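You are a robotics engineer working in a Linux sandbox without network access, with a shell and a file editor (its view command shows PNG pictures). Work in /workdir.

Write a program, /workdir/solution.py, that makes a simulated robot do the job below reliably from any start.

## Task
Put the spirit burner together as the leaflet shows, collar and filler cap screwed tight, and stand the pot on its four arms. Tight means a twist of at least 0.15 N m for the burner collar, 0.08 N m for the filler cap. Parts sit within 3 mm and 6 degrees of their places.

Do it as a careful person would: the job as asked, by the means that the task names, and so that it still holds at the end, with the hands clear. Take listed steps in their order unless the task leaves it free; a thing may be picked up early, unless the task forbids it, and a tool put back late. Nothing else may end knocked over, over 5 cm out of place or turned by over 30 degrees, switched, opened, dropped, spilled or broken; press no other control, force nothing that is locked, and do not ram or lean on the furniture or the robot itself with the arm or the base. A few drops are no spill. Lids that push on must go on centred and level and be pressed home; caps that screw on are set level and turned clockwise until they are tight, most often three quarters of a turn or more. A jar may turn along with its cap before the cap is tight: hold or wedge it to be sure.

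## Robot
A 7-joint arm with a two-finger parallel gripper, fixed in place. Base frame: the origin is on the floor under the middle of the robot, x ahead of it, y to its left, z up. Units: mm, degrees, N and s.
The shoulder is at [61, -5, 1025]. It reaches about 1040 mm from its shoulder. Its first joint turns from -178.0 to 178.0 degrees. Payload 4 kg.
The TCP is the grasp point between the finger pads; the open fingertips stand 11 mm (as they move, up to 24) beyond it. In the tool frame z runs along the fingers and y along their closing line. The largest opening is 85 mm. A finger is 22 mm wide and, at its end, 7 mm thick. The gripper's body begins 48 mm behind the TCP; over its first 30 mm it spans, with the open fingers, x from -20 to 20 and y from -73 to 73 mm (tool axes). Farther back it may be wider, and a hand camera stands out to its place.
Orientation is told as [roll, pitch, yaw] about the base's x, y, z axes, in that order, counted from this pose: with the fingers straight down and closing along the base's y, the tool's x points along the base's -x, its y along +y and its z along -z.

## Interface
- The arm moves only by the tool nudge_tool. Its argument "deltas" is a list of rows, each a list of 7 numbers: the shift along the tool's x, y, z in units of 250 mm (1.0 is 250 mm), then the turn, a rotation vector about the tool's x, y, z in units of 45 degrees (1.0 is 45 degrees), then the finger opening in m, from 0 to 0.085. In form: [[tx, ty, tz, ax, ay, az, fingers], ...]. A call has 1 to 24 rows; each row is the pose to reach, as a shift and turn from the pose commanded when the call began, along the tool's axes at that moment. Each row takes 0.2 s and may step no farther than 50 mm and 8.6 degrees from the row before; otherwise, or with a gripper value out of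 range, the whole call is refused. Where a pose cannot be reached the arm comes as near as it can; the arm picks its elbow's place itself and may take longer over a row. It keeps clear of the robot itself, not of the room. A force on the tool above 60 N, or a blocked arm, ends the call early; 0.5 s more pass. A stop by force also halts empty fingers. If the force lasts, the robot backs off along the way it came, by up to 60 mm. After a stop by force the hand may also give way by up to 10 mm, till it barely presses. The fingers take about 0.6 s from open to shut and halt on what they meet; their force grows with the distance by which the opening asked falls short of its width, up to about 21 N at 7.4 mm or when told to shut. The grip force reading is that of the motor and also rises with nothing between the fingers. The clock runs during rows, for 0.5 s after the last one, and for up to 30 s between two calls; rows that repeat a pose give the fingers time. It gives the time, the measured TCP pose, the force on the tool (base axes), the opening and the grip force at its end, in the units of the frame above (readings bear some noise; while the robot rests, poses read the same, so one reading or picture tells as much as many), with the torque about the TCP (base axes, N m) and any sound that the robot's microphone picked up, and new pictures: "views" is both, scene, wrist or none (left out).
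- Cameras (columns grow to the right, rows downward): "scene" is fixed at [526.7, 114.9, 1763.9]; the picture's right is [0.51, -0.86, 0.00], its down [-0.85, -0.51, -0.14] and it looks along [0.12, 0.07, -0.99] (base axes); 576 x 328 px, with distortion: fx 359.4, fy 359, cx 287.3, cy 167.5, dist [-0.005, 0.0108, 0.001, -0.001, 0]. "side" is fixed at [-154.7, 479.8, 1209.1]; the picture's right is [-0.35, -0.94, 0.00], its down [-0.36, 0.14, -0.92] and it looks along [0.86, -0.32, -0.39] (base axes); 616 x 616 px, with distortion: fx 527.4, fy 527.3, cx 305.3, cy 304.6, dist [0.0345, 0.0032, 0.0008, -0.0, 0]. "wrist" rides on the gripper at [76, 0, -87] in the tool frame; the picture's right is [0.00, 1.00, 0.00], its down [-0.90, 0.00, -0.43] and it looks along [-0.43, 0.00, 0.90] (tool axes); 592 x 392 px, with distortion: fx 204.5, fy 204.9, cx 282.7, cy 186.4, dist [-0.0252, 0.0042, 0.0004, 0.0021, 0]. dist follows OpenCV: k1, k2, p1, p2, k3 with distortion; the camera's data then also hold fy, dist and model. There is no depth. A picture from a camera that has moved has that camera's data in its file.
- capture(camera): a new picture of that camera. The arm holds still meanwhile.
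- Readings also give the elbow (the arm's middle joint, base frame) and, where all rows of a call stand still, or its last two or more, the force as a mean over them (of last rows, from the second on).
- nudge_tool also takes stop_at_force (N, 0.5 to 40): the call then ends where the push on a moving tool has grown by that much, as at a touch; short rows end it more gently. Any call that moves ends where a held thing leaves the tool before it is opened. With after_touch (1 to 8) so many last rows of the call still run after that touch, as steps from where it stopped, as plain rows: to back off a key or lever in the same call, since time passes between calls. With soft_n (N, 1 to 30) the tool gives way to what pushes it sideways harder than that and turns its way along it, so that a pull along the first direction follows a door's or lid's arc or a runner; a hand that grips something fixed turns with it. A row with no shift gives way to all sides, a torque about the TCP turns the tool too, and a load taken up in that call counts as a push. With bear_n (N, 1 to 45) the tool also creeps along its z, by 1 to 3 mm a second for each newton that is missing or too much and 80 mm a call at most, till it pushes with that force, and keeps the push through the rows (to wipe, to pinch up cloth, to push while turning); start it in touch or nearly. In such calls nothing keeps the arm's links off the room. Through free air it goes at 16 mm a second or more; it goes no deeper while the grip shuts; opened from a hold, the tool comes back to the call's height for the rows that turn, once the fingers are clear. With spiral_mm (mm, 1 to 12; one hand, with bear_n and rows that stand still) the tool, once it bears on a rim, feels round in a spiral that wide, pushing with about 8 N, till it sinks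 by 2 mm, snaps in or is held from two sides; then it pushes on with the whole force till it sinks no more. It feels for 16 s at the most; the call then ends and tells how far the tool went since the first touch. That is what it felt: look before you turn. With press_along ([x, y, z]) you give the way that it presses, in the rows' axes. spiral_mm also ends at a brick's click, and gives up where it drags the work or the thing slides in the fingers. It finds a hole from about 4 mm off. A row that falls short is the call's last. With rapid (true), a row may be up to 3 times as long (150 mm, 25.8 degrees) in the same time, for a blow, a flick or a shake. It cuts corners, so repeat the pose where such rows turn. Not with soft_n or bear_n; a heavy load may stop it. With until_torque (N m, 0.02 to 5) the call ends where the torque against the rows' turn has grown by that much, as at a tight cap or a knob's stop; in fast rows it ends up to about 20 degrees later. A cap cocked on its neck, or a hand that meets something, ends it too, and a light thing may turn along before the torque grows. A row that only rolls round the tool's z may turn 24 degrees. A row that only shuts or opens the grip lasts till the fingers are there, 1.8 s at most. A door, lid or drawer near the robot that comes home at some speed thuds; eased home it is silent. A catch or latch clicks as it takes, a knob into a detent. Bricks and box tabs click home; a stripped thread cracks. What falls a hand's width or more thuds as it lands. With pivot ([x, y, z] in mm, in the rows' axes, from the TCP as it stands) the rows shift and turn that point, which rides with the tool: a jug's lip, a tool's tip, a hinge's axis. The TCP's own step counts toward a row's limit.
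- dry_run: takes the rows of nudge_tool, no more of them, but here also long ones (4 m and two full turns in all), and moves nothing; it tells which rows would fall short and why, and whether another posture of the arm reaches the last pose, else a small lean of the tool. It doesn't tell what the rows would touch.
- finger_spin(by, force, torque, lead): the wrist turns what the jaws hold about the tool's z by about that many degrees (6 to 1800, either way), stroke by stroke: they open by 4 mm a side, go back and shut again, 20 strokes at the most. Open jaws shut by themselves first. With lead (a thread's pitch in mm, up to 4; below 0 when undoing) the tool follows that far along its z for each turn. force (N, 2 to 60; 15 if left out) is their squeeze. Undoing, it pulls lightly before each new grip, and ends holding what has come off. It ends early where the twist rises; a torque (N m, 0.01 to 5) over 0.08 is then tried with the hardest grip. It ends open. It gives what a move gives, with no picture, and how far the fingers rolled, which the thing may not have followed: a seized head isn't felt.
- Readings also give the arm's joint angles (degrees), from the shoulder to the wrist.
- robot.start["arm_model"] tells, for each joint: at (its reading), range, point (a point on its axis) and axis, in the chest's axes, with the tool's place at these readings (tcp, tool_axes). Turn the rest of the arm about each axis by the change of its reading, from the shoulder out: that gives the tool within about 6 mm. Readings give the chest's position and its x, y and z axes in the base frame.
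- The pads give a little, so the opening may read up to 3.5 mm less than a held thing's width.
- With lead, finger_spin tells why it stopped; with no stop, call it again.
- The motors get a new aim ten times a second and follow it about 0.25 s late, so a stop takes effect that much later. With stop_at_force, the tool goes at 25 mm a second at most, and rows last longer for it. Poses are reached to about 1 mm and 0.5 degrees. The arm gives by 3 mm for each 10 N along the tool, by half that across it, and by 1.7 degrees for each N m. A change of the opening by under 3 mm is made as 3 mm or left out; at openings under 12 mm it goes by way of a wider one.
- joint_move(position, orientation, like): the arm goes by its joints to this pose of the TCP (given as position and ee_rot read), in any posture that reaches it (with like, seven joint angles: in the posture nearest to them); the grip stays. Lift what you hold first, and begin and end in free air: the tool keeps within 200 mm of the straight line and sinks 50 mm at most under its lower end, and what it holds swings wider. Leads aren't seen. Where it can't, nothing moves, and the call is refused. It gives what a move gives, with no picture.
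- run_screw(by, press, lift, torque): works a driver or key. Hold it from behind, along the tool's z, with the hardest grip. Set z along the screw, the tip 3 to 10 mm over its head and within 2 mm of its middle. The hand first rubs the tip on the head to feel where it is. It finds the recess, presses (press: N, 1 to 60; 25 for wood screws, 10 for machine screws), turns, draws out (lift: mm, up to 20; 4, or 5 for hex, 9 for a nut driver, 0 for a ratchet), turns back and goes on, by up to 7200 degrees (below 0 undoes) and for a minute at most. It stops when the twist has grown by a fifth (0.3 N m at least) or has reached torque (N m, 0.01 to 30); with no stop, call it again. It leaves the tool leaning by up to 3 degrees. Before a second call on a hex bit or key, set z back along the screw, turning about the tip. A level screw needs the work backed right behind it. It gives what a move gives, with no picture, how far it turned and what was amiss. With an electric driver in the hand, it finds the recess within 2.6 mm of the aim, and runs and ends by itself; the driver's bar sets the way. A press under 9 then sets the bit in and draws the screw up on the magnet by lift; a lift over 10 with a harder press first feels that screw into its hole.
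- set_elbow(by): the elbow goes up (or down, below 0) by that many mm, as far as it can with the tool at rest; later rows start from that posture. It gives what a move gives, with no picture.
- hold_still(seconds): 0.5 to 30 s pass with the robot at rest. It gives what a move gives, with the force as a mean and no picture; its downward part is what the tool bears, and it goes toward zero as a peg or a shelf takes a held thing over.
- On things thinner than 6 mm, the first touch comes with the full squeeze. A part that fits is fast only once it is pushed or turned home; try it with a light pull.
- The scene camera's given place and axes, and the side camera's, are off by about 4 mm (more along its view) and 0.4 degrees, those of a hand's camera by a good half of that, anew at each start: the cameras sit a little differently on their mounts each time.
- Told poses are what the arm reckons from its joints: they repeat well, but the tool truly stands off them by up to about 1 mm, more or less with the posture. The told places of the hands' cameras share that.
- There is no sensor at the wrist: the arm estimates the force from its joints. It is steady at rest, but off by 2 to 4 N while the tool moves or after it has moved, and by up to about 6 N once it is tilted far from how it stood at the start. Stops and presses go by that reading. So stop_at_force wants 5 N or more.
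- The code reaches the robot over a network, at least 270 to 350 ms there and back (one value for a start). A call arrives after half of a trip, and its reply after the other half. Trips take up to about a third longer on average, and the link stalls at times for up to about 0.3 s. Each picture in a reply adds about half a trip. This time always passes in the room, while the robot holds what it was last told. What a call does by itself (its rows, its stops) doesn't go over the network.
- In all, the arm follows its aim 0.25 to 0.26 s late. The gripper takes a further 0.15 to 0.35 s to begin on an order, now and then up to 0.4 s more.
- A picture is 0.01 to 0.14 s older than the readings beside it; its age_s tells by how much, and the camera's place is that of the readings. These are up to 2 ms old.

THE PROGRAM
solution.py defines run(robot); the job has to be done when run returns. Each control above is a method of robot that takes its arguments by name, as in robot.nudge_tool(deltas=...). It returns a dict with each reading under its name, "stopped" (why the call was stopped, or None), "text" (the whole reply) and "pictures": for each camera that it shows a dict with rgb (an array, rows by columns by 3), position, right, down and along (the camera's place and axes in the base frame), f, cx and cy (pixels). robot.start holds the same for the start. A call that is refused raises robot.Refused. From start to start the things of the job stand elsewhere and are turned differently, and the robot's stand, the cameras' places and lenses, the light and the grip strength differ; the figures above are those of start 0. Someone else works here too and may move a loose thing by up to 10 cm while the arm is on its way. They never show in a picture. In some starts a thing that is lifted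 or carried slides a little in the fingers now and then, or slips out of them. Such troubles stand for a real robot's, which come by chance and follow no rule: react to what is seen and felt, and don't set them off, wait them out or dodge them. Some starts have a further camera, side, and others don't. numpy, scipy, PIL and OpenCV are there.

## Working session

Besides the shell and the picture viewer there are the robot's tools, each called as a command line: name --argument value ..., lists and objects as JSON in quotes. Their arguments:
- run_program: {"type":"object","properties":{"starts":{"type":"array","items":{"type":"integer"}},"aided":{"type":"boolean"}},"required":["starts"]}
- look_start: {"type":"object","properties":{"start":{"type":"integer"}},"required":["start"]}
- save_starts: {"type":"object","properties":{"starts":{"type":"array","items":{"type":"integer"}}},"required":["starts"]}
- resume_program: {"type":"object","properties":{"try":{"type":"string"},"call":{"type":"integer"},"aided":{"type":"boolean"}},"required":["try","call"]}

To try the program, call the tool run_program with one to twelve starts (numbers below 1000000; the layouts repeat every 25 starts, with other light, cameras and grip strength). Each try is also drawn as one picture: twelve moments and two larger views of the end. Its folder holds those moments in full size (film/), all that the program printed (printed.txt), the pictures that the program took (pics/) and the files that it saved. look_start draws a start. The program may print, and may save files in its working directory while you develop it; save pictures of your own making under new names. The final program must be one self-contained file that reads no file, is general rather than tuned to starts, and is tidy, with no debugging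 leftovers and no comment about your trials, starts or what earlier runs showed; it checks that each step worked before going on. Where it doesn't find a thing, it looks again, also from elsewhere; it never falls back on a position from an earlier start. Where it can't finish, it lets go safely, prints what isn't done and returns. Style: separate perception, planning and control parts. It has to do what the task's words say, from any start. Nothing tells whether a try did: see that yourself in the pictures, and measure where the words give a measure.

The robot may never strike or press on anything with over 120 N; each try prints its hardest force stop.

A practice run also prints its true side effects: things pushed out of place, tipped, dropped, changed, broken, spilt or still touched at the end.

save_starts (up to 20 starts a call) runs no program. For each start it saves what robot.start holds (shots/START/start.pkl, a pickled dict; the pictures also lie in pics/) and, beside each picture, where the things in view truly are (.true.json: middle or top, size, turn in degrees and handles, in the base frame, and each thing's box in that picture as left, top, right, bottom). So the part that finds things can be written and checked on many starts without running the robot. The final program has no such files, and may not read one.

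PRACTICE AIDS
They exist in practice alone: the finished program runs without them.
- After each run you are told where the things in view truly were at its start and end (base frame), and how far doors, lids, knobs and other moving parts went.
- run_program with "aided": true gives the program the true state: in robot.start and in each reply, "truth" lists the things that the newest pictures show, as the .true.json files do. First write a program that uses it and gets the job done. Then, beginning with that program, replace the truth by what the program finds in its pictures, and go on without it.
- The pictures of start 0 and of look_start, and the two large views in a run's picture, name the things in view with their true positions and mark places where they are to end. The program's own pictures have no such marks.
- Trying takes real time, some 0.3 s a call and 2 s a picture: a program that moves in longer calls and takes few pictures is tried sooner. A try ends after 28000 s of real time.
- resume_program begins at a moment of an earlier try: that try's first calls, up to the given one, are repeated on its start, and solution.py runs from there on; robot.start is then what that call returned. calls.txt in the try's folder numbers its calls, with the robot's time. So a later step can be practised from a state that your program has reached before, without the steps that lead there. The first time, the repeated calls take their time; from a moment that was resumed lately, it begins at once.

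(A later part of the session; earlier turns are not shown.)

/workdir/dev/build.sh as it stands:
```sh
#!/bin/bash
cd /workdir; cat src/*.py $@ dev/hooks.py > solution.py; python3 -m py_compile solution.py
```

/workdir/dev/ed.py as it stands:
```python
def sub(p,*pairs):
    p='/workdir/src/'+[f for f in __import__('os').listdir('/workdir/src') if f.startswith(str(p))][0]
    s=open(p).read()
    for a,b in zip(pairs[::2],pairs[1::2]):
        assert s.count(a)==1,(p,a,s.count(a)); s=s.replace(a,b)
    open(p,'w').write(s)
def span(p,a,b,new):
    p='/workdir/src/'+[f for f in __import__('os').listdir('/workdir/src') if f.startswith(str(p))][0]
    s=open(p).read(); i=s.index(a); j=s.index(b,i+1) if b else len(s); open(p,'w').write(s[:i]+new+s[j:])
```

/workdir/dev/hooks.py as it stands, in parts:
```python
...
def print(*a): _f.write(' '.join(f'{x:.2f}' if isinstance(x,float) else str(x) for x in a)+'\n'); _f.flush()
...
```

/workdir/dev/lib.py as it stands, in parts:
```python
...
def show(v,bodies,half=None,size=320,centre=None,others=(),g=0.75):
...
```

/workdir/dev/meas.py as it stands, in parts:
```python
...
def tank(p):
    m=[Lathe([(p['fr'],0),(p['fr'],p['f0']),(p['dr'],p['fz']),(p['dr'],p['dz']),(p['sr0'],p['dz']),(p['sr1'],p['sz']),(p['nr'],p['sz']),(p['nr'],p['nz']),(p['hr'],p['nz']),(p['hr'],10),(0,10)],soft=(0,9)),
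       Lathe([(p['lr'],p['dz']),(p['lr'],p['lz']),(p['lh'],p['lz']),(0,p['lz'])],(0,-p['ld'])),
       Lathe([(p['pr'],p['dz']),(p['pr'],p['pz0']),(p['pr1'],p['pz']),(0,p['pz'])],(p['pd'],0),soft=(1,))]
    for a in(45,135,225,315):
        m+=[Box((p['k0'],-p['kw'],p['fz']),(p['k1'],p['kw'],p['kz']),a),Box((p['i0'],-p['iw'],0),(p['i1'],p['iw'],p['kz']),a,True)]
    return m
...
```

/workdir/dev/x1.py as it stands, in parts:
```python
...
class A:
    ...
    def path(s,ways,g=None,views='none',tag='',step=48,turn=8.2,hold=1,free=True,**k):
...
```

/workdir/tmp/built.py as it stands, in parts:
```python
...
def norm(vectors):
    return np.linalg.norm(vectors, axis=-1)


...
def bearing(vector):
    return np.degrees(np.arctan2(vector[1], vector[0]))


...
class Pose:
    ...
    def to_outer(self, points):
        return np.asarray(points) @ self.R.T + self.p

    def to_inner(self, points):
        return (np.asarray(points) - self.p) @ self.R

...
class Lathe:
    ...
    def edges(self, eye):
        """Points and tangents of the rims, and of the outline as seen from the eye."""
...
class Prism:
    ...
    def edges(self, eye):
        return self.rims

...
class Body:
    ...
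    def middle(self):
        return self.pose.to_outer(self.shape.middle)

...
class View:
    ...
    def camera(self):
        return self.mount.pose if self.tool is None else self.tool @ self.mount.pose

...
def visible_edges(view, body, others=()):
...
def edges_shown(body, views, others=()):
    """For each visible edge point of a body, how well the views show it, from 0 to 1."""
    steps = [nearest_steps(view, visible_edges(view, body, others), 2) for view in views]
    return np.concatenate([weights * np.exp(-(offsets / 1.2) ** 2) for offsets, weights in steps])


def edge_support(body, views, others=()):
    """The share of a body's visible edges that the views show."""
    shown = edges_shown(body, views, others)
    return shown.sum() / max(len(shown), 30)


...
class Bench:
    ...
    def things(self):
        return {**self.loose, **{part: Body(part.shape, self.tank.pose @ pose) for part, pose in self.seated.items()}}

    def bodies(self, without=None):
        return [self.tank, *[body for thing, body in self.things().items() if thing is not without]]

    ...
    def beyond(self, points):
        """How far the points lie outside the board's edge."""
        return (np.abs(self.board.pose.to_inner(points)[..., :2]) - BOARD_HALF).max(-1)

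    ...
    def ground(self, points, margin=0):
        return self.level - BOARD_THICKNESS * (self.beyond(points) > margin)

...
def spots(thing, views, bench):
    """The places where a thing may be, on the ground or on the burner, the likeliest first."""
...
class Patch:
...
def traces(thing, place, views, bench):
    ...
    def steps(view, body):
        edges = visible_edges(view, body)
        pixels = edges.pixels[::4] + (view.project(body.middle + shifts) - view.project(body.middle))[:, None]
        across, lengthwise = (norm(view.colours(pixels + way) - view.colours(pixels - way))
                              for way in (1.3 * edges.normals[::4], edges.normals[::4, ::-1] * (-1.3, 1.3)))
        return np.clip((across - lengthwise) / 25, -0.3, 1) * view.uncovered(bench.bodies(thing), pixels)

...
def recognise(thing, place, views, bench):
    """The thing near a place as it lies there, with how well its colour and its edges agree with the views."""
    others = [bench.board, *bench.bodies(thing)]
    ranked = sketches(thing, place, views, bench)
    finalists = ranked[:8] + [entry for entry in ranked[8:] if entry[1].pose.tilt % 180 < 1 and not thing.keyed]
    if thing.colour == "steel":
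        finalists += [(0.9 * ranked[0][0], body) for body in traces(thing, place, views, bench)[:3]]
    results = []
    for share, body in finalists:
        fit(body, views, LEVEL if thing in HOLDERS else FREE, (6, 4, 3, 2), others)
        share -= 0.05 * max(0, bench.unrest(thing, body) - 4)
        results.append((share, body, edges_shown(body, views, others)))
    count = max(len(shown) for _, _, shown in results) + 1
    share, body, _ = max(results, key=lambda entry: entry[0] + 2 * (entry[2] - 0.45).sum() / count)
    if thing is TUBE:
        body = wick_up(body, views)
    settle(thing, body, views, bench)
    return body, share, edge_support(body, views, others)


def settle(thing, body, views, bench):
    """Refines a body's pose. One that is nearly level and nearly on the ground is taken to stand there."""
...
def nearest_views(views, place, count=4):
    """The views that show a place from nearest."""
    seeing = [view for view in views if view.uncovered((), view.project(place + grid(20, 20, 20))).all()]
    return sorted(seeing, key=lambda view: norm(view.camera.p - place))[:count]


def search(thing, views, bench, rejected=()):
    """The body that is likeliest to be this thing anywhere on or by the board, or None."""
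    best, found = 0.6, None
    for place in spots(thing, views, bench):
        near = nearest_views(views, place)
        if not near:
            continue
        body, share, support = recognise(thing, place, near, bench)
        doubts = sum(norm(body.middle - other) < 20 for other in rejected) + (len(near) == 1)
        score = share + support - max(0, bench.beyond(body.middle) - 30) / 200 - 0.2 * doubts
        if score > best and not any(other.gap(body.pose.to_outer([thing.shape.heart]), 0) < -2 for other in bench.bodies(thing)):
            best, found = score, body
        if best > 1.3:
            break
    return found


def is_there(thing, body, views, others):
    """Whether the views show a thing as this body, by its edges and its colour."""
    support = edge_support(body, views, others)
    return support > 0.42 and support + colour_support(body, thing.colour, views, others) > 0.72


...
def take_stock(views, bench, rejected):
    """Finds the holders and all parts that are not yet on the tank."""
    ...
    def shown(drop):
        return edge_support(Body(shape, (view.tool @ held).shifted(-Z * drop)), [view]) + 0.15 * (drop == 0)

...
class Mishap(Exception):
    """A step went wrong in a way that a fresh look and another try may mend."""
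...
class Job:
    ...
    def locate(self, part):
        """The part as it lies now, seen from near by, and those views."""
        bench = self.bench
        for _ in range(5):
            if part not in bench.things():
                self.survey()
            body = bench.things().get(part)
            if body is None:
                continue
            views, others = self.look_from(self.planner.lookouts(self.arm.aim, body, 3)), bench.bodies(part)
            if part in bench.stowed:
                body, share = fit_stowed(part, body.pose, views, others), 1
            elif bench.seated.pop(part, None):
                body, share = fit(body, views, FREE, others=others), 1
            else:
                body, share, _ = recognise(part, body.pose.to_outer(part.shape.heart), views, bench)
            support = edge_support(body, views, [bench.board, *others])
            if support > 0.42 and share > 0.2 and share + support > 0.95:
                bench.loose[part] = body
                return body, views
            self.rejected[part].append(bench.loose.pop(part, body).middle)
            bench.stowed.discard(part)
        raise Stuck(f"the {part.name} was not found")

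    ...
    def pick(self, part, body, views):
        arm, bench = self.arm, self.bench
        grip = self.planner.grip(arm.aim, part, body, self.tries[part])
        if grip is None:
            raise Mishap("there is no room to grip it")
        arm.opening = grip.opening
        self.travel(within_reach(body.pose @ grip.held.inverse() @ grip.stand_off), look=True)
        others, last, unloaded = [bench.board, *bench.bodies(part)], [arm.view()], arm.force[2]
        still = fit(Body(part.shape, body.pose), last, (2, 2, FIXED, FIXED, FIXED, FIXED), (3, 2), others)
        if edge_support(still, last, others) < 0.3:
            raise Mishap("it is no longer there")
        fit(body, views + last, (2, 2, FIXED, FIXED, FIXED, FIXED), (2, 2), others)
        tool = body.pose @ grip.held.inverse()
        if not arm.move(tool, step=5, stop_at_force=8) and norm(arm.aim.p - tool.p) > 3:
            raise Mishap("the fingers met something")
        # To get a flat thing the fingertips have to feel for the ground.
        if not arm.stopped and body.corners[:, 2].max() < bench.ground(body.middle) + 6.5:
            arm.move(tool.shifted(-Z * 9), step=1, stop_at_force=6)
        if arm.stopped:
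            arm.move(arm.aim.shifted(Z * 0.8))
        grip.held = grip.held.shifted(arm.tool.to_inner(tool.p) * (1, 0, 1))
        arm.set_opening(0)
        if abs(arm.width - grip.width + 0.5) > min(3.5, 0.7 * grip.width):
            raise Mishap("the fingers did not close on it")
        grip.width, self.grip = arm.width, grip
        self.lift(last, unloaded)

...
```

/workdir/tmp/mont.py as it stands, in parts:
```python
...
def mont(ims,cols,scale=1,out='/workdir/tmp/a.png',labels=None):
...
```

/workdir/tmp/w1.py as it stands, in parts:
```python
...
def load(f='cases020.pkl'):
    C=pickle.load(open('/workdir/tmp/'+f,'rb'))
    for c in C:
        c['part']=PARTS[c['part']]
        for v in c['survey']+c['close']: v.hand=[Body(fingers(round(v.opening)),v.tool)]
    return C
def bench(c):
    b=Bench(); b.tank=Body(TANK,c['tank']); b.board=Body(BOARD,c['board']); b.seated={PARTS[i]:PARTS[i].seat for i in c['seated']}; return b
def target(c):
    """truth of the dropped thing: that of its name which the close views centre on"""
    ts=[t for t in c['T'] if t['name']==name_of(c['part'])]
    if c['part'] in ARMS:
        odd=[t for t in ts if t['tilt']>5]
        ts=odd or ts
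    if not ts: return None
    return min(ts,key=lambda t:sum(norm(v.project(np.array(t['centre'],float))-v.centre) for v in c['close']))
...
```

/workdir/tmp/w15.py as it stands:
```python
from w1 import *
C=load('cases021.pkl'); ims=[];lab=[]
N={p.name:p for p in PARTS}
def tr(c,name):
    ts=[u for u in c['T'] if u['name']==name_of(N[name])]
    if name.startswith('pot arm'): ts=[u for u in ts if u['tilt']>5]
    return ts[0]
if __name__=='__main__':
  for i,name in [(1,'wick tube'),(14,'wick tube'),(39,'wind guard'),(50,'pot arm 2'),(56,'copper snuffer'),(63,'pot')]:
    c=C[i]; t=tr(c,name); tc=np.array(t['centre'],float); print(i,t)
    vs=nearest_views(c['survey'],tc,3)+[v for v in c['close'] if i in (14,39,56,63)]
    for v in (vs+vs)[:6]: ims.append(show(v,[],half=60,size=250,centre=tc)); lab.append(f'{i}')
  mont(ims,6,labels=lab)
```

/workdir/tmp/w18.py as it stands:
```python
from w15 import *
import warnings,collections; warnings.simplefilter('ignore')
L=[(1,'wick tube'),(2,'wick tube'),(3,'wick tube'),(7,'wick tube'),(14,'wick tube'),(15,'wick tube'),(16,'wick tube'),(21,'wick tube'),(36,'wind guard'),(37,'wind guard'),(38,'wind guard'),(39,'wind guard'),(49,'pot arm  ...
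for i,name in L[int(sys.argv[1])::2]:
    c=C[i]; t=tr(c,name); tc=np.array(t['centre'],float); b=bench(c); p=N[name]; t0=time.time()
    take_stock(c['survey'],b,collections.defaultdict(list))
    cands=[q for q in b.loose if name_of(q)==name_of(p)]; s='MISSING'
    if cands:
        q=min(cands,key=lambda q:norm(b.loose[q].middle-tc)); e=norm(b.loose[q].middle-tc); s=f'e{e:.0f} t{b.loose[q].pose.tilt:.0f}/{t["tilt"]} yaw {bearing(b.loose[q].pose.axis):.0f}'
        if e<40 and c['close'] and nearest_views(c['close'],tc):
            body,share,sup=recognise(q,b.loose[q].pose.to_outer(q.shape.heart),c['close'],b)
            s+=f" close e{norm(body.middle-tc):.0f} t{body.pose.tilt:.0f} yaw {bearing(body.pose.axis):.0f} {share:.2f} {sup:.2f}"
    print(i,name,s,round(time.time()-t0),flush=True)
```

```bash
cd /workdir; cat > tmp/ed25.py <<'E'
import sys; sys.path.insert(0,'dev')
from ed import *
sub(4,'''        edges = visible_edges(view, body)
        pixels =''','''        edges = visible_edges(view, body)
        if not len(edges.pixels):
            return np.zeros((len(shifts), 1))
        pixels =''')
E
python3 tmp/ed25.py; cat tmp/w1.py; cd tmp; cat > w19.py <<'E'
from w15 import *
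import warnings,collections; warnings.simplefilter('ignore')
for i in (14,15,16,21):
    name='wick tube'; c=C[i]; t=tr(c,name); tc=np.array(t['centre'],float); b=bench(c); p=N[name]
    print(i,t,len(c['close']))
    if not c['close']: continue
    body,share,sup=recognise(p,tc,c['close'],b)
    print(body.middle-tc,body.pose.tilt,bearing(body.pose.axis),share,sup, b.level, b.ground(tc))
    for v in c['close'][:3]: ims.append(show(v,[],half=40,size=260,centre=tc)); lab.append(f'{i}')
    for v in c['close'][:3]: ims.append(show(v,[body],half=40,size=260,centre=tc)); lab.append(f'{i}')
mont(ims,6,labels=lab)
E
python3 w19.py
```

```text
from w0 import *
def load(f='cases020.pkl'):
    C=pickle.load(open('/workdir/tmp/'+f,'rb'))
    for c in C:
        c['part']=PARTS[c['part']]
        for v in c['survey']+c['close']: v.hand=[Body(fingers(round(v.opening)),v.tool)]
    return C
def bench(c):
    b=Bench(); b.tank=Body(TANK,c['tank']); b.board=Body(BOARD,c['board']); b.seated={PARTS[i]:PARTS[i].seat for i in c['seated']}; return b
def target(c):
    """truth of the dropped thing: that of its name which the close views centre on"""
    ts=[t for t in c['T'] if t['name']==name_of(c['part'])]
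    if c['part'] in ARMS:
        odd=[t for t in ts if t['tilt']>5]
        ts=odd or ts
    if not ts: return None
    return min(ts,key=lambda t:sum(norm(v.project(np.array(t['centre'],float))-v.centre) for v in c['close']))
if __name__=='__main__':
    C=load(); ims=[]; lab=[]
    for i,c in enumerate(C):
        if c['part'] in ARMS:
            t=target(c); ims.append(show(c['close'][0],[],half=75,size=250,centre=np.array(t['centre'],float))); lab.append(f"{i} {c['run'][-3:]} t{t['tilt']}")
    mont(ims,6,labels=lab)
14 {'name': 'wick tube', 'centre': [582.0, 406.0, 743.0], 'size': [12.0, 12.0, 50.0], 'yaw': 126.0, 'tilt': 90, 'foot_top_z': [735.0, 751.0]} 3
[ 1.16 -2.37  1.41] 93.53238648462988 41.049961338402525 0.33396199329448817 0.41151845640246554 736.5455602901268 736.5455602901268
15 {'name': 'wick tube', 'centre': [582.0, 406.0, 743.0], 'size': [12.0, 12.0, 50.0], 'yaw': 126.0, 'tilt': 90, 'foot_top_z': [735.0, 751.0]} 3
[-0.38 -0.65 -0.48] 89.61037931335102 34.59483090602843 0.3849902540445328 0.6112969206941838 736.5455602901268 736.5455602901268
16 {'name': 'wick tube', 'centre': [582.0, 406.0, 743.0], 'size': [12.0, 12.0, 50.0], 'yaw': 126.0, 'tilt': 90, 'foot_top_z': [735.0, 751.0]} 3
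[ 0.47 -2.14  0.86] 90.42244451412883 35.482033552466575 0.384879344701767 0.6219292312186839 736.5455602901268 736.5455602901268
21 {'name': 'wick tube', 'centre': [582.0, 406.0, 743.0], 'size': [12.0, 12.0, 50.0], 'yaw': 126.0, 'tilt': 90, 'foot_top_z': [735.0, 751.0]} 3
[ 2.14 -2.91 -0.2 ] 89.7366245721442 45.83303156507158 0.37858308999354173 0.3572540046743319 736.5455602901268 736.5455602901268
```

View /workdir/tmp/a.png

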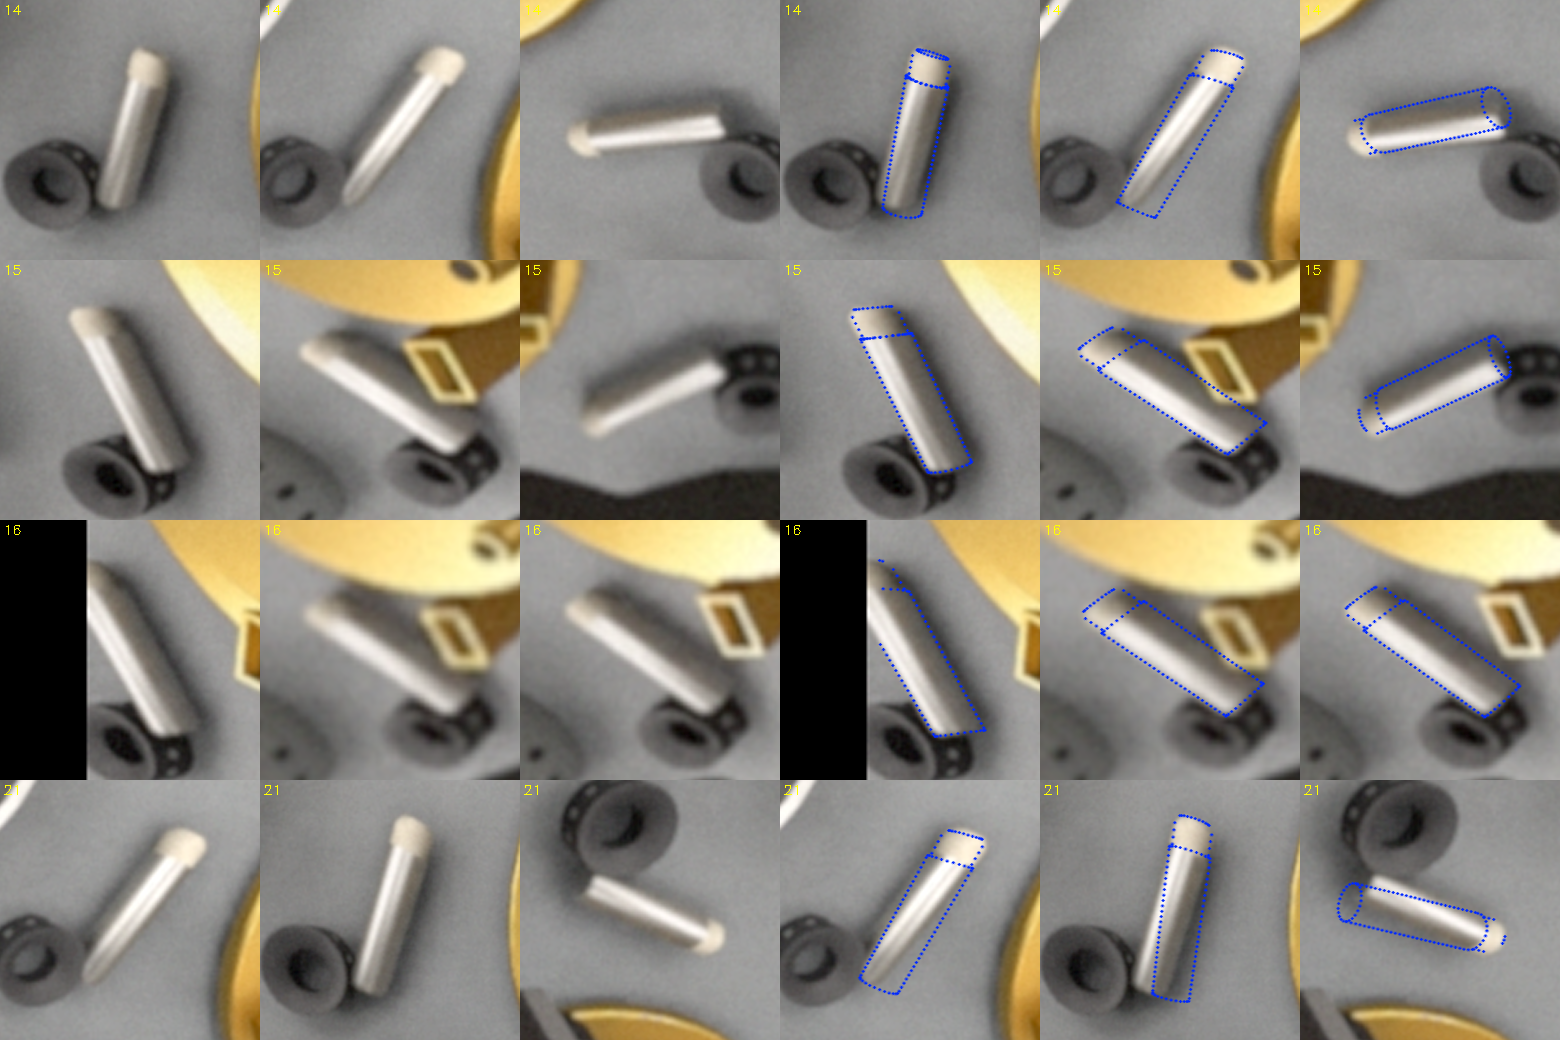

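```bash
cd /workdir; cat > tmp/ed26.py <<'E'
import sys; sys.path.insert(0,'dev')
from ed import *
sub(4,'''def is_there(''','''def clarity(thing, body):
    """How plainly a thing can be expected to show. Bare steel that lies on its side mirrors the board."""
    return 0.72 if thing.colour == "steel" and body.pose.tilt > 45 else 1


def is_there(''',
'''        score = share + support - max(0,''','''        score = (share + support) / clarity(thing, body) ** 0.5 - max(0,''')
sub(8,'''            if support > 0.42 and share > 0.2 and share + support > 0.95:''','''            if share > 0.1 and min(support / 0.42, (share + support) / 0.95) > clarity(part, body) - 0.04 * attempt:''',
'''        for _ in range(5):
            if part not in bench.things():''','''        for attempt in range(5):
            if part not in bench.things():''',
'''        if edge_support(still, last, others) < 0.3:''','''        if edge_support(still, last, others) < 0.3 * clarity(part, body):''',
'''            raise Mishap("the fingers did not close on it")''','''            self.rejected[part].append(body.middle)
            raise Mishap("the fingers did not close on it")''')
E
python3 tmp/ed26.py; cd tmp; (python3 w18.py 0 > o0.txt 2>&1 & python3 w18.py 1 > o1.txt 2>&1; wait); cat o0.txt o1.txt
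```

```text
1 wick tube e1 t2/0 yaw 75 close e1 t1 yaw 129 0.19 0.81 30
3 wick tube e394 t91/0 yaw -135 20
14 wick tube e348 t87/90 yaw -44 31
16 wick tube e2 t91/90 yaw 37 close e3 t86 yaw -157 0.45 0.53 34
36 wind guard e1 t89/90 yaw 98 7
38 wind guard e1 t90/90 yaw 98 18
49 pot arm 2 e1 t90/90 yaw -107 close e0 t90 yaw -107 0.42 0.63 99
57 copper snuffer e1 t1/0 yaw 35 close e0 t0 yaw -128 0.79 0.72 23
2 wick tube e0 t0/0 yaw 65 close e6 t0 yaw 3 0.13 0.91 29
7 wick tube e1 t3/0 yaw 57 close e17 t2 yaw 171 0.24 0.39 88
15 wick tube e9 t90/90 yaw 35 close e6 t92 yaw 39 0.45 0.52 34
21 wick tube e9 t90/90 yaw 35 close e1 t88 yaw 38 0.41 0.45 36
37 wind guard e1 t90/90 yaw 98 close e2 t90 yaw -81 0.48 0.73 19
39 wind guard e1 t89/90 yaw 98 close e1 t89 yaw 98 0.45 0.72 19
50 pot arm 2 e1 t90/90 yaw -108 94
63 pot e10 t93/93 yaw -76 close e8 t93 yaw -76 0.77 0.52 11
```

```bash
cd /workdir/tmp; cat > w19.py <<'E'
from w15 import *
import warnings,collections; warnings.simplefilter('ignore')
for i in (2,3,7,16):
    name='wick tube'; c=C[i]; t=tr(c,name); tc=np.array(t['centre'],float); b=bench(c); p=N[name]
    print(i,t,len(c['close']),b.tank.pose.to_inner(tc))
    vs=nearest_views(c['survey'],tc,4)
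    body,share,sup=recognise(p,tc,vs,b)
    print(' survey',body.middle-tc,body.pose.tilt,bearing(body.pose.axis),share,sup, len(vs))
    for v in (vs*3)[:3]: ims.append(show(v,[body],half=50,size=260,centre=tc)); lab.append(f'{i}')
    vs=c['close'] or vs
    body,share,sup=recognise(p,body.pose.to_outer(p.shape.heart),vs,b)
    print(' close',body.middle-tc,body.pose.tilt,bearing(body.pose.axis),share,sup)
    for v in (vs*3)[:3]: ims.append(show(v,[body],half=50,size=260,centre=tc)); lab.append(f'{i}')
mont(ims,6,labels=lab)
E
python3 w19.py
```

```text
2 {'name': 'wick tube', 'centre': [469.0, 347.0, 798.0], 'size': [12.0, 12.0, 50.0], 'yaw': -56.0, 'tilt': 0, 'foot_top_z': [773.0, 823.0]} 3 [-53.58 -47.91  61.18]
 survey [ 0.28  0.11 -0.04] 0.1900451790374362 75.01207302800842 0.17020089251678472 0.8178220353296826 4
 close [  4.77 -31.84 -55.2 ] 94.2878104806213 115.26676097868601 0.2095227776492717 0.5254905384741897
3 {'name': 'wick tube', 'centre': [469.0, 347.0, 798.0], 'size': [12.0, 12.0, 50.0], 'yaw': -56.0, 'tilt': 0, 'foot_top_z': [773.0, 823.0]} 3 [-53.72 -47.83  61.18]
 survey [ 0.29 -0.07  0.16] 0.5232867339838977 73.79996137407973 0.2296305380551148 0.8491860487307409 3
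 close [ -1.06 -17.89 -53.94] 86.7787784995111 106.1060958521843 0.2520379288614774 0.5524614350184422
7 {'name': 'wick tube', 'centre': [469.0, 347.0, 798.0], 'size': [12.0, 12.0, 50.0], 'yaw': -56.0, 'tilt': 0, 'foot_top_z': [773.0, 823.0]} 3 [-53.81 -48.22  61.18]
 survey [0.01 0.31 3.12] 0.29828110893927356 129.92733416121663 0.18152104952338327 0.7204528991305218 4
 close [ -9.11  17.4  -10.92] 124.49901181101478 -92.92555202389036 0.3286571381657015 0.2660141948904554
16 {'name': 'wick tube', 'centre': [582.0, 406.0, 743.0], 'size': [12.0, 12.0, 50.0], 'yaw': 126.0, 'tilt': 90, 'foot_top_z': [735.0, 751.0]} 3 [-116.41  -26.31    6.45]
 survey [ 2.56 -4.76  1.03] 93.9194426255743 51.173486847874685 0.34088895900798916 0.4747094511089083 3
 close [ 0.44 -2.12  0.83] 90.71594849280764 35.851565870844574 0.38804719448089603 0.6191837758176836
```

View /workdir/tmp/a.png

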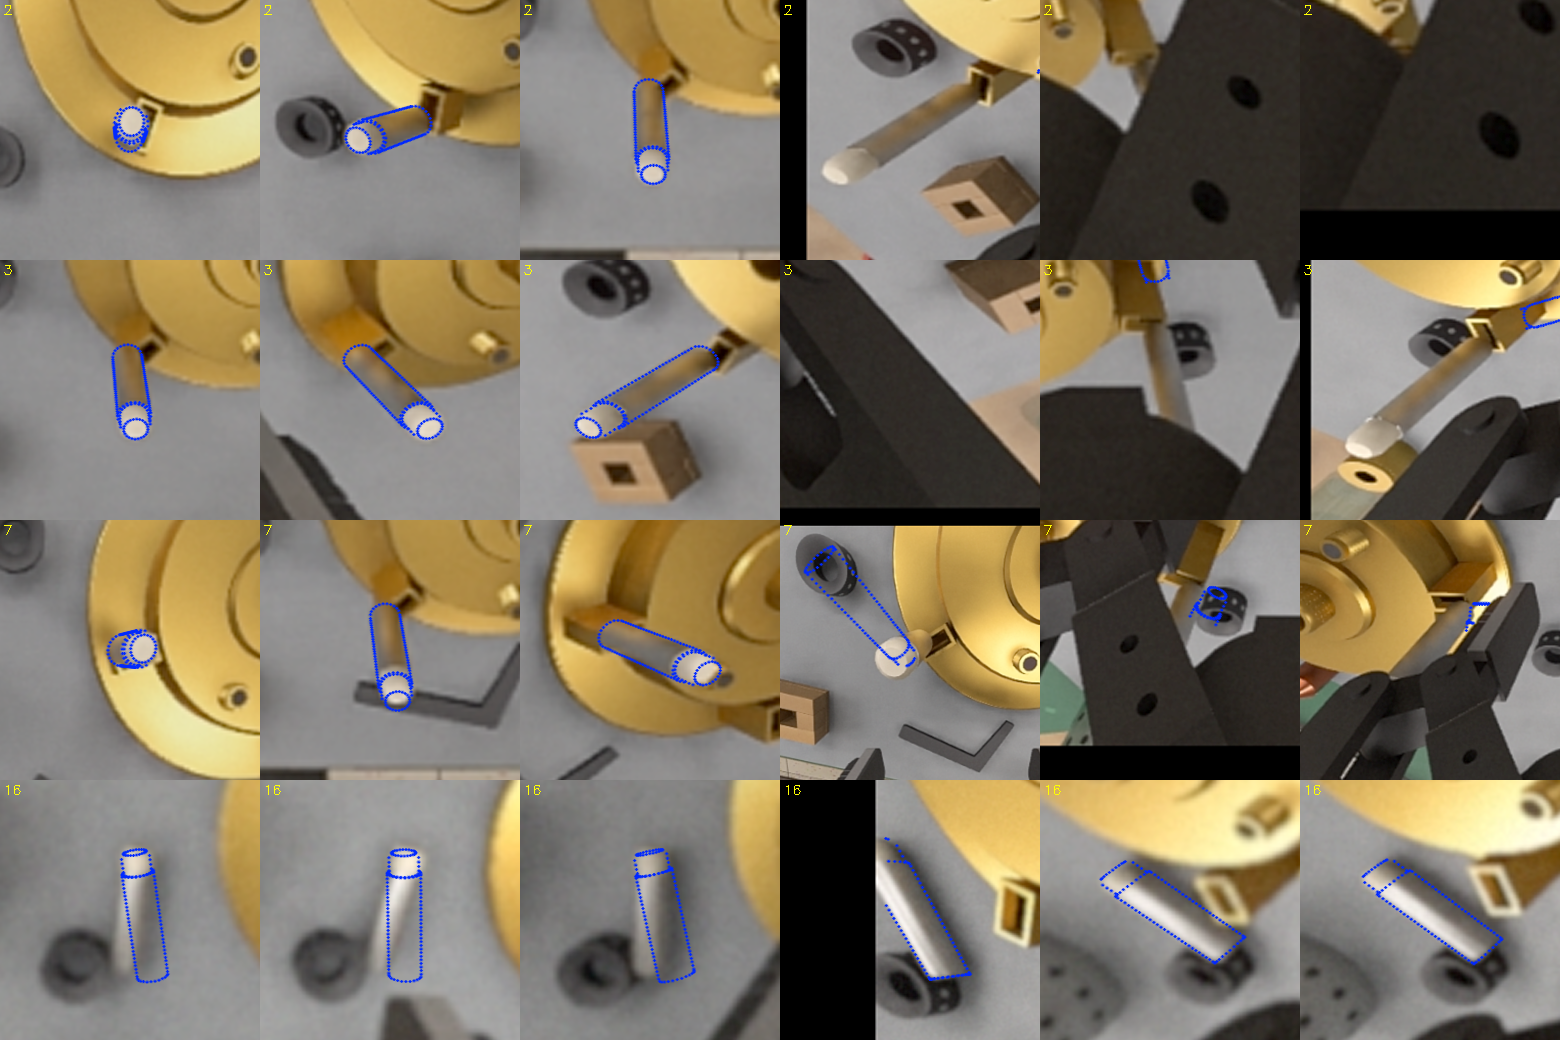

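```bash
cd /workdir; cat > tmp/ed27.py <<'E'
import sys; sys.path.insert(0,'dev')
from ed import *
sub(4,'''        score = (share + support) / clarity(thing, body) ** 0.5 - max(0,''','''        score = share + support - max(0,''')
E
python3 tmp/ed27.py; cd tmp; cat > w20.py <<'E'
from w15 import *
import warnings,collections; warnings.simplefilter('ignore')
i=int(sys.argv[1]); name='wick tube'; c=C[i]; t=tr(c,name); tc=np.array(t['centre'],float); b=bench(c); p=N[name]
take_stock(c['survey'],b,collections.defaultdict(list)); b.loose.pop(p,None)
for place in spots(p,c['survey'],b):
    near=nearest_views(c['survey'],place)
    if near:
        body,share,sup=recognise(p,place,near,b); print(i,round(norm(place-tc)),round(norm(body.middle-tc)),body.middle,round(body.pose.tilt),round(share,2),round(sup,2),len(near),round(b.beyond(body.middle)))
E
(python3 w20.py 3 > o0.txt 2>&1 & python3 w20.py 14 > o1.txt 2>&1; wait); cat o0.txt o1.txt
```

```text
3 205 212 [475.48 549.37 736.14] 103 0.12 0.18 3 -24
3 398 394 [826.65 196.15 733.07] 91 0.34 0.63 2 36
3 215 227 [503.17 129.12 745.33] 89 0.33 0.55 4 3
3 7 0 [469.29 346.93 798.17] 1 0.23 0.85 3 -128
3 20 0 [469.29 346.94 798.15] 1 0.2 0.85 3 -128
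3 261 255 [702.07 254.01 751.41] 76 0.38 0.37 3 -74
3 159 165 [609.53 414.19 743.93] 95 0.22 0.4 4 -26
14 14 5 [584.74 402.02 744.27] 92 0.41 0.46 3 -148
14 79 83 [529.79 345.67 766.13] 7 0.24 0.33 4 -70
14 387 385 [786.39  80.46 754.17] 80 0.32 0.23 4 -12
14 18 4 [584.53 404.03 741.16] 79 0.28 0.53 3 -150
14 101 112 [620.23 301.19 741.19] 107 -0.01 0.38 3 -102
14 106 110 [680.96 419.35 789.16] 34 -0.01 0.41 3 -71
14 236 221 [708.73 586.86 731.8 ] 102 0.33 0.49 3 67
14 338 348 [737.99  94.99 740.49] 87 0.26 0.96 4 -39
14 241 226 [760.31 544.45 751.72] 33 0.32 0.37 3 73
```

```bash
cd /workdir/tmp; cat > w21.py <<'E'
from w15 import *
import warnings,collections; warnings.simplefilter('ignore')
for i,pl in ((14,[738,95,741]),(3,[826.65,196.15,733.07])):
    name='wick tube'; c=C[i]; b=bench(c); p=N[name]
    take_stock(c['survey'],b,collections.defaultdict(list)); body=b.loose.pop(p,None)
    print(body.middle,{k.name:v.middle.round() for k,v in b.loose.items()})
    near=nearest_views(c['survey'],np.array(pl,float))
    for v in (near*3)[:4]: ims.append(show(v,[body],half=70,size=300,centre=np.array(pl,float),others=b.bodies(p))); lab.append(f'{i}')
mont(ims,4,labels=lab)
E
python3 w21.py
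```

```text
[737.99  94.99 740.49] {'arm rack': array([725., 138., 749.]), 'pot arm 1': array([781., 113., 778.]), 'pot arm 2': array([754., 139., 779.]), 'pot arm 3': array([727., 166., 778.]), 'pot arm 4': array([700., 193., 778.]), 'wick block': array([502., 353., 747.]), 'pot': array([853., 243., 778.]), 'wind guard': array([536., 488., 756.]), 'copper snuffer': array([786., 410., 757.]), 'burner collar': array([402., 459., 741.]), 'flame crown': array([550., 405., 743.]), 'filler cap': array([577., 286., 746.]), 'fibre seal': array([460., 520., 727.])}
[469.29 346.93 798.17] {'arm rack': array([583., 138., 749.]), 'pot arm 1': array([638., 113., 779.]), 'pot arm 2': array([612., 140., 779.]), 'pot arm 3': array([585., 166., 779.]), 'pot arm 4': array([558., 193., 779.]), 'wick block': array([361., 353., 747.]), 'pot': array([721., 276., 778.]), 'wind guard': array([461., 585., 756.]), 'copper snuffer': array([613., 428., 757.]), 'burner collar': array([338., 498., 746.]), 'flame crown': array([441., 406., 743.]), 'filler cap': array([605., 510., 735.]), 'fibre seal': array([221., 426., 727.])}
```

View /workdir/tmp/a.png

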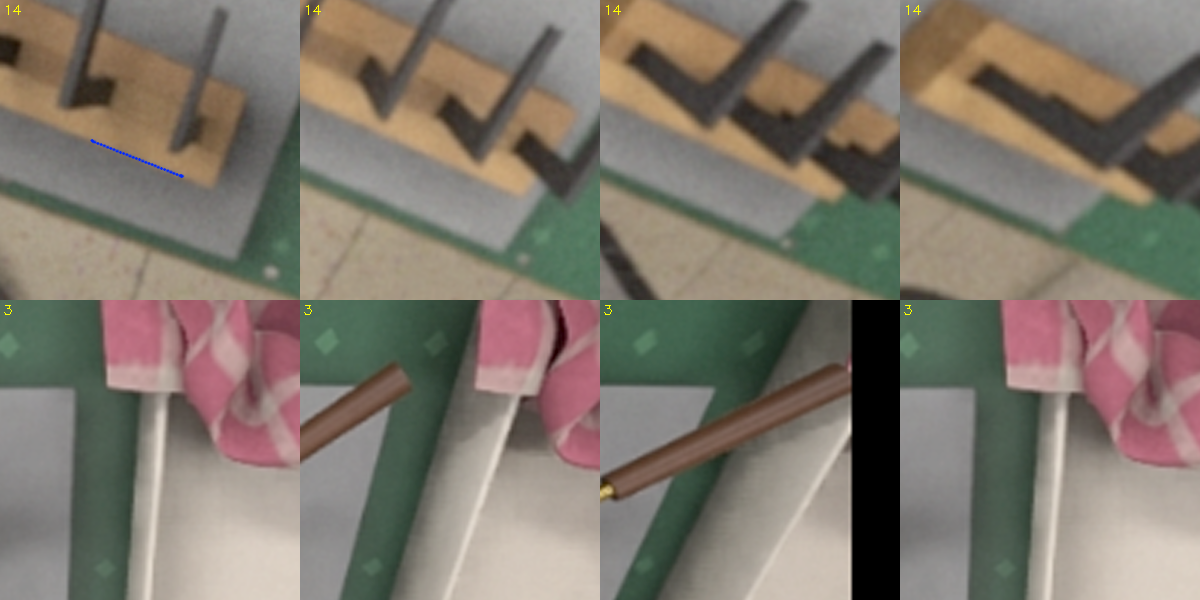

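```bash
cd /workdir; cat > tmp/ed28.py <<'E'
import sys; sys.path.insert(0,'dev')
from ed import *
sub(4,'''    return body, share, edge_support(body, views, others)


def settle''','''    shown, unhidden = edges_shown(body, views, others), edges_shown(body, views)
    return body, share, shown.sum() / max(len(shown), len(unhidden) / 3, 30)


def settle''')
E
python3 tmp/ed28.py; cd tmp; (timeout 570 python3 w7.py 0 > o0.txt 2>&1 & timeout 570 python3 w7.py 1 > o1.txt 2>&1; wait); cat o0.txt o1.txt | sort -n
```

```text
0 wick tube e1 close e1 t0/0 0.60 0.67 [] 19
1 filler cap e1 close e1 t0/0 0.94 0.89 [] 29
2 pot arm 1 e4 close e1 t90/90 0.70 0.82 [] 40
3 pot arm 2 e1 close e1 t90/90 0.86 0.81 [] 38
5 wick tube seat True [-0.  -0.5  0.4] 2 0.78
6 filler cap e1 close e1 t86/88 0.84 0.75 [] 15
7 wind guard seat True [-1.  -0.2  0.3] 0 0.92
8 copper snuffer e1 close e1 t100/100 0.79 0.77 [] 6
9 pot arm 1 e1 close e1 t59/59 0.55 0.80 [] 32
10 pot arm 2 e1 close e1 t90/90 0.57 0.83 [] 78
11 pot arm 4 e1 close e1 t90/90 0.59 0.86 [] 78
12 wick tube e0 close e0 t0/0 0.46 0.68 [] 38
13 wind guard seat True [0.2 0.6 0.5] 0 0.9
14 fibre seal e3 close e1 t0/0 0.77 0.85 ['wind guard:411'] 29
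15 burner collar e1 close e1 t0/0 0.84 0.74 [] 22
16 wind guard e1 close e1 t0/0 0.72 0.85 [] 20
17 pot arm 2 e1 close e1 t90/90 0.67 0.75 [] 33
18 fibre seal e1 close e1 t0/0 0.83 0.93 [] 30
19 burner collar seat True [-0.   0.2  4.5] 0 0.68
20 copper snuffer e1 close e0 t0/0 0.84 0.78 [] 20
21 pot arm 1 e1 close e1 t59/59 0.48 0.76 [] 52
22 pot arm 2 e1 close e1 t118/118 0.52 0.78 [] 135
23 wick tube e1 close e0 t1/0 0.33 0.71 [] 17
24 burner collar e1 close e0 t0/0 0.86 0.79 [] 22
25 filler cap e0 close e0 t0/0 0.88 0.82 [] 16
26 copper snuffer e0 close e1 t100/100 0.83 0.75 [] 18
27 pot arm 1 e1 close e1 t78/78 0.48 0.72 [] 85
29 wick tube e1 close e13 t179/0 0.30 0.38 [] 16
30 burner collar e0 close e1 t90/90 0.85 0.77 ['-pot'] 24
31 filler cap e1 close e1 t0/0 0.94 0.84 [] 14
32 copper snuffer seat True [-0.5 -0.1 -0.6] 1 0.78
34 flame crown e1 close e1 t0/0 0.62 0.73 [] 27
37 pot arm 2 e0 close e0 t58/58 0.62 0.73 [] 118
39 copper snuffer seat True [-0.1 -0.4  0.2] 2 0.63
41 wick tube seat True [-0.5 -0.4  0.3] 0 0.75
```

```bash
cd /workdir; python3 - <<'E'
import sys; sys.path.insert(0,'dev')
from ed import *
sub(4,'body.pose.tilt > 45 else 1','45 < body.pose.tilt < 135 else 1')
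E
cd tmp; cat > w21.py <<'E'
from w1 import *
import warnings,collections; warnings.simplefilter('ignore')
C=load(); ims=[];lab=[]
c=C[29]; b=bench(c); t=target(c); tc=np.array(t['centre'],float); p=c['part']; print(t, b.tank.pose.to_inner(tc))
take_stock(c['survey'],b,collections.defaultdict(list))
body,share,sup=recognise(p,b.loose[p].pose.to_outer(p.shape.heart),c['close'],b)
for v in c['close'][:3]: ims.append(show(v,[body],half=60,size=300,centre=tc)); lab.append('29')
ims.append(show(nearest_views(c['survey'],tc)[0],[b.loose[p]],half=60,size=300,centre=tc)); lab.append('29 survey')
for i,name,k in ((14,'wind guard',5),(30,'one cup pot',11)):
    c=C[i]; b=bench(c); t=[u for u in c['T'] if u['name']==name][0]; tc=np.array(t['centre'],float); print(t,b.beyond(tc))
    vs=sorted(c['survey'],key=lambda v:norm(v.camera.p-tc))
    print(len(nearest_views(c['survey'],tc)))
    for v in vs[:4]: ims.append(show(v,[],half=120,size=300,centre=tc)); lab.append(str(i))
mont(ims,4,labels=lab)
E
python3 w21.py
```

```text
{'name': 'wick tube', 'centre': [396.0, 247.0, 767.0], 'size': [12.0, 12.0, 50.0], 'yaw': -45.0, 'tilt': 0, 'foot_top_z': [742.0, 792.0]} [-128.05  -82.43   30.19]
{'name': 'wind guard', 'centre': [461.0, 585.0, 756.0], 'size': [58.0, 58.0, 38.0], 'yaw': -68.0, 'tilt': 0, 'foot_top_z': [737.0, 775.0]} -9.809966474465853
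1
{'name': 'one cup pot', 'centre': [781.0, 198.0, 778.0], 'size': [133.0, 62.0, 82.0], 'yaw': -53.0, 'tilt': 0, 'foot_top_z': [737.0, 819.0]} -8.549659952182964
1
```

View /workdir/tmp/a.png

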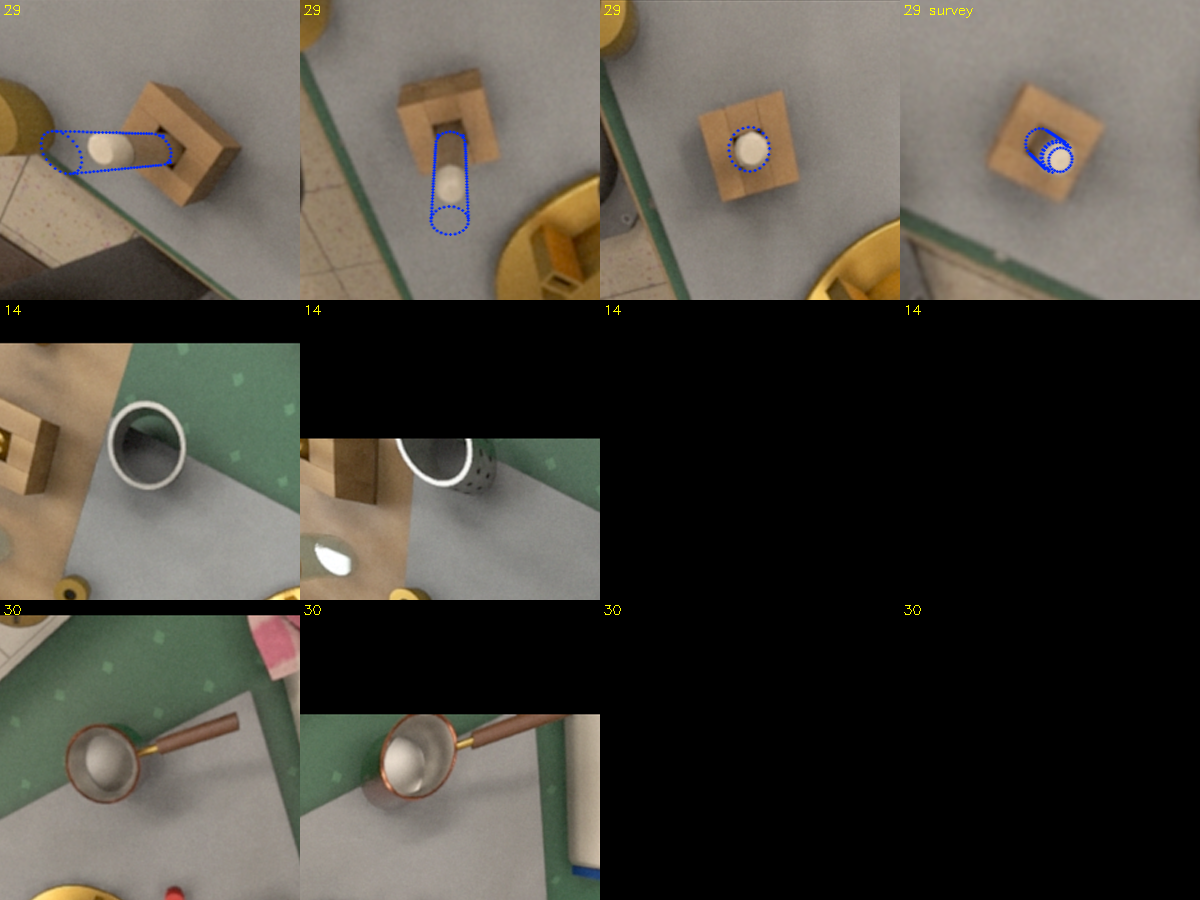

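```bash
cd /workdir; dev/build.sh; cat dev/ev.sh
```

```text
#!/bin/bash
# events only: mishaps, spirals, slides, non-seat grips
for r in /workdir/runs/$1_start*; do echo -n "${r##*_start}: "; grep -v '^  #' $r/log.txt | awk '/^=====/{p=$0; sub(/===== /,"",p); next} /SPIRAL|SLID|grip (board|slot)|!!!/{print "["p"]" $0; next} /^[a-zA-Z]/&&!/^tank/{print}' | sed 's/  */ /g; s/\[ /[/g; s/ \]/]/g; s/\b0\././g' | cut -c1-${3:-110} | uniq -c | sed 's/^ *1 //; s/^ *//' | tr '\n' ';' | cut -c1-${2:-900}; echo; done
```

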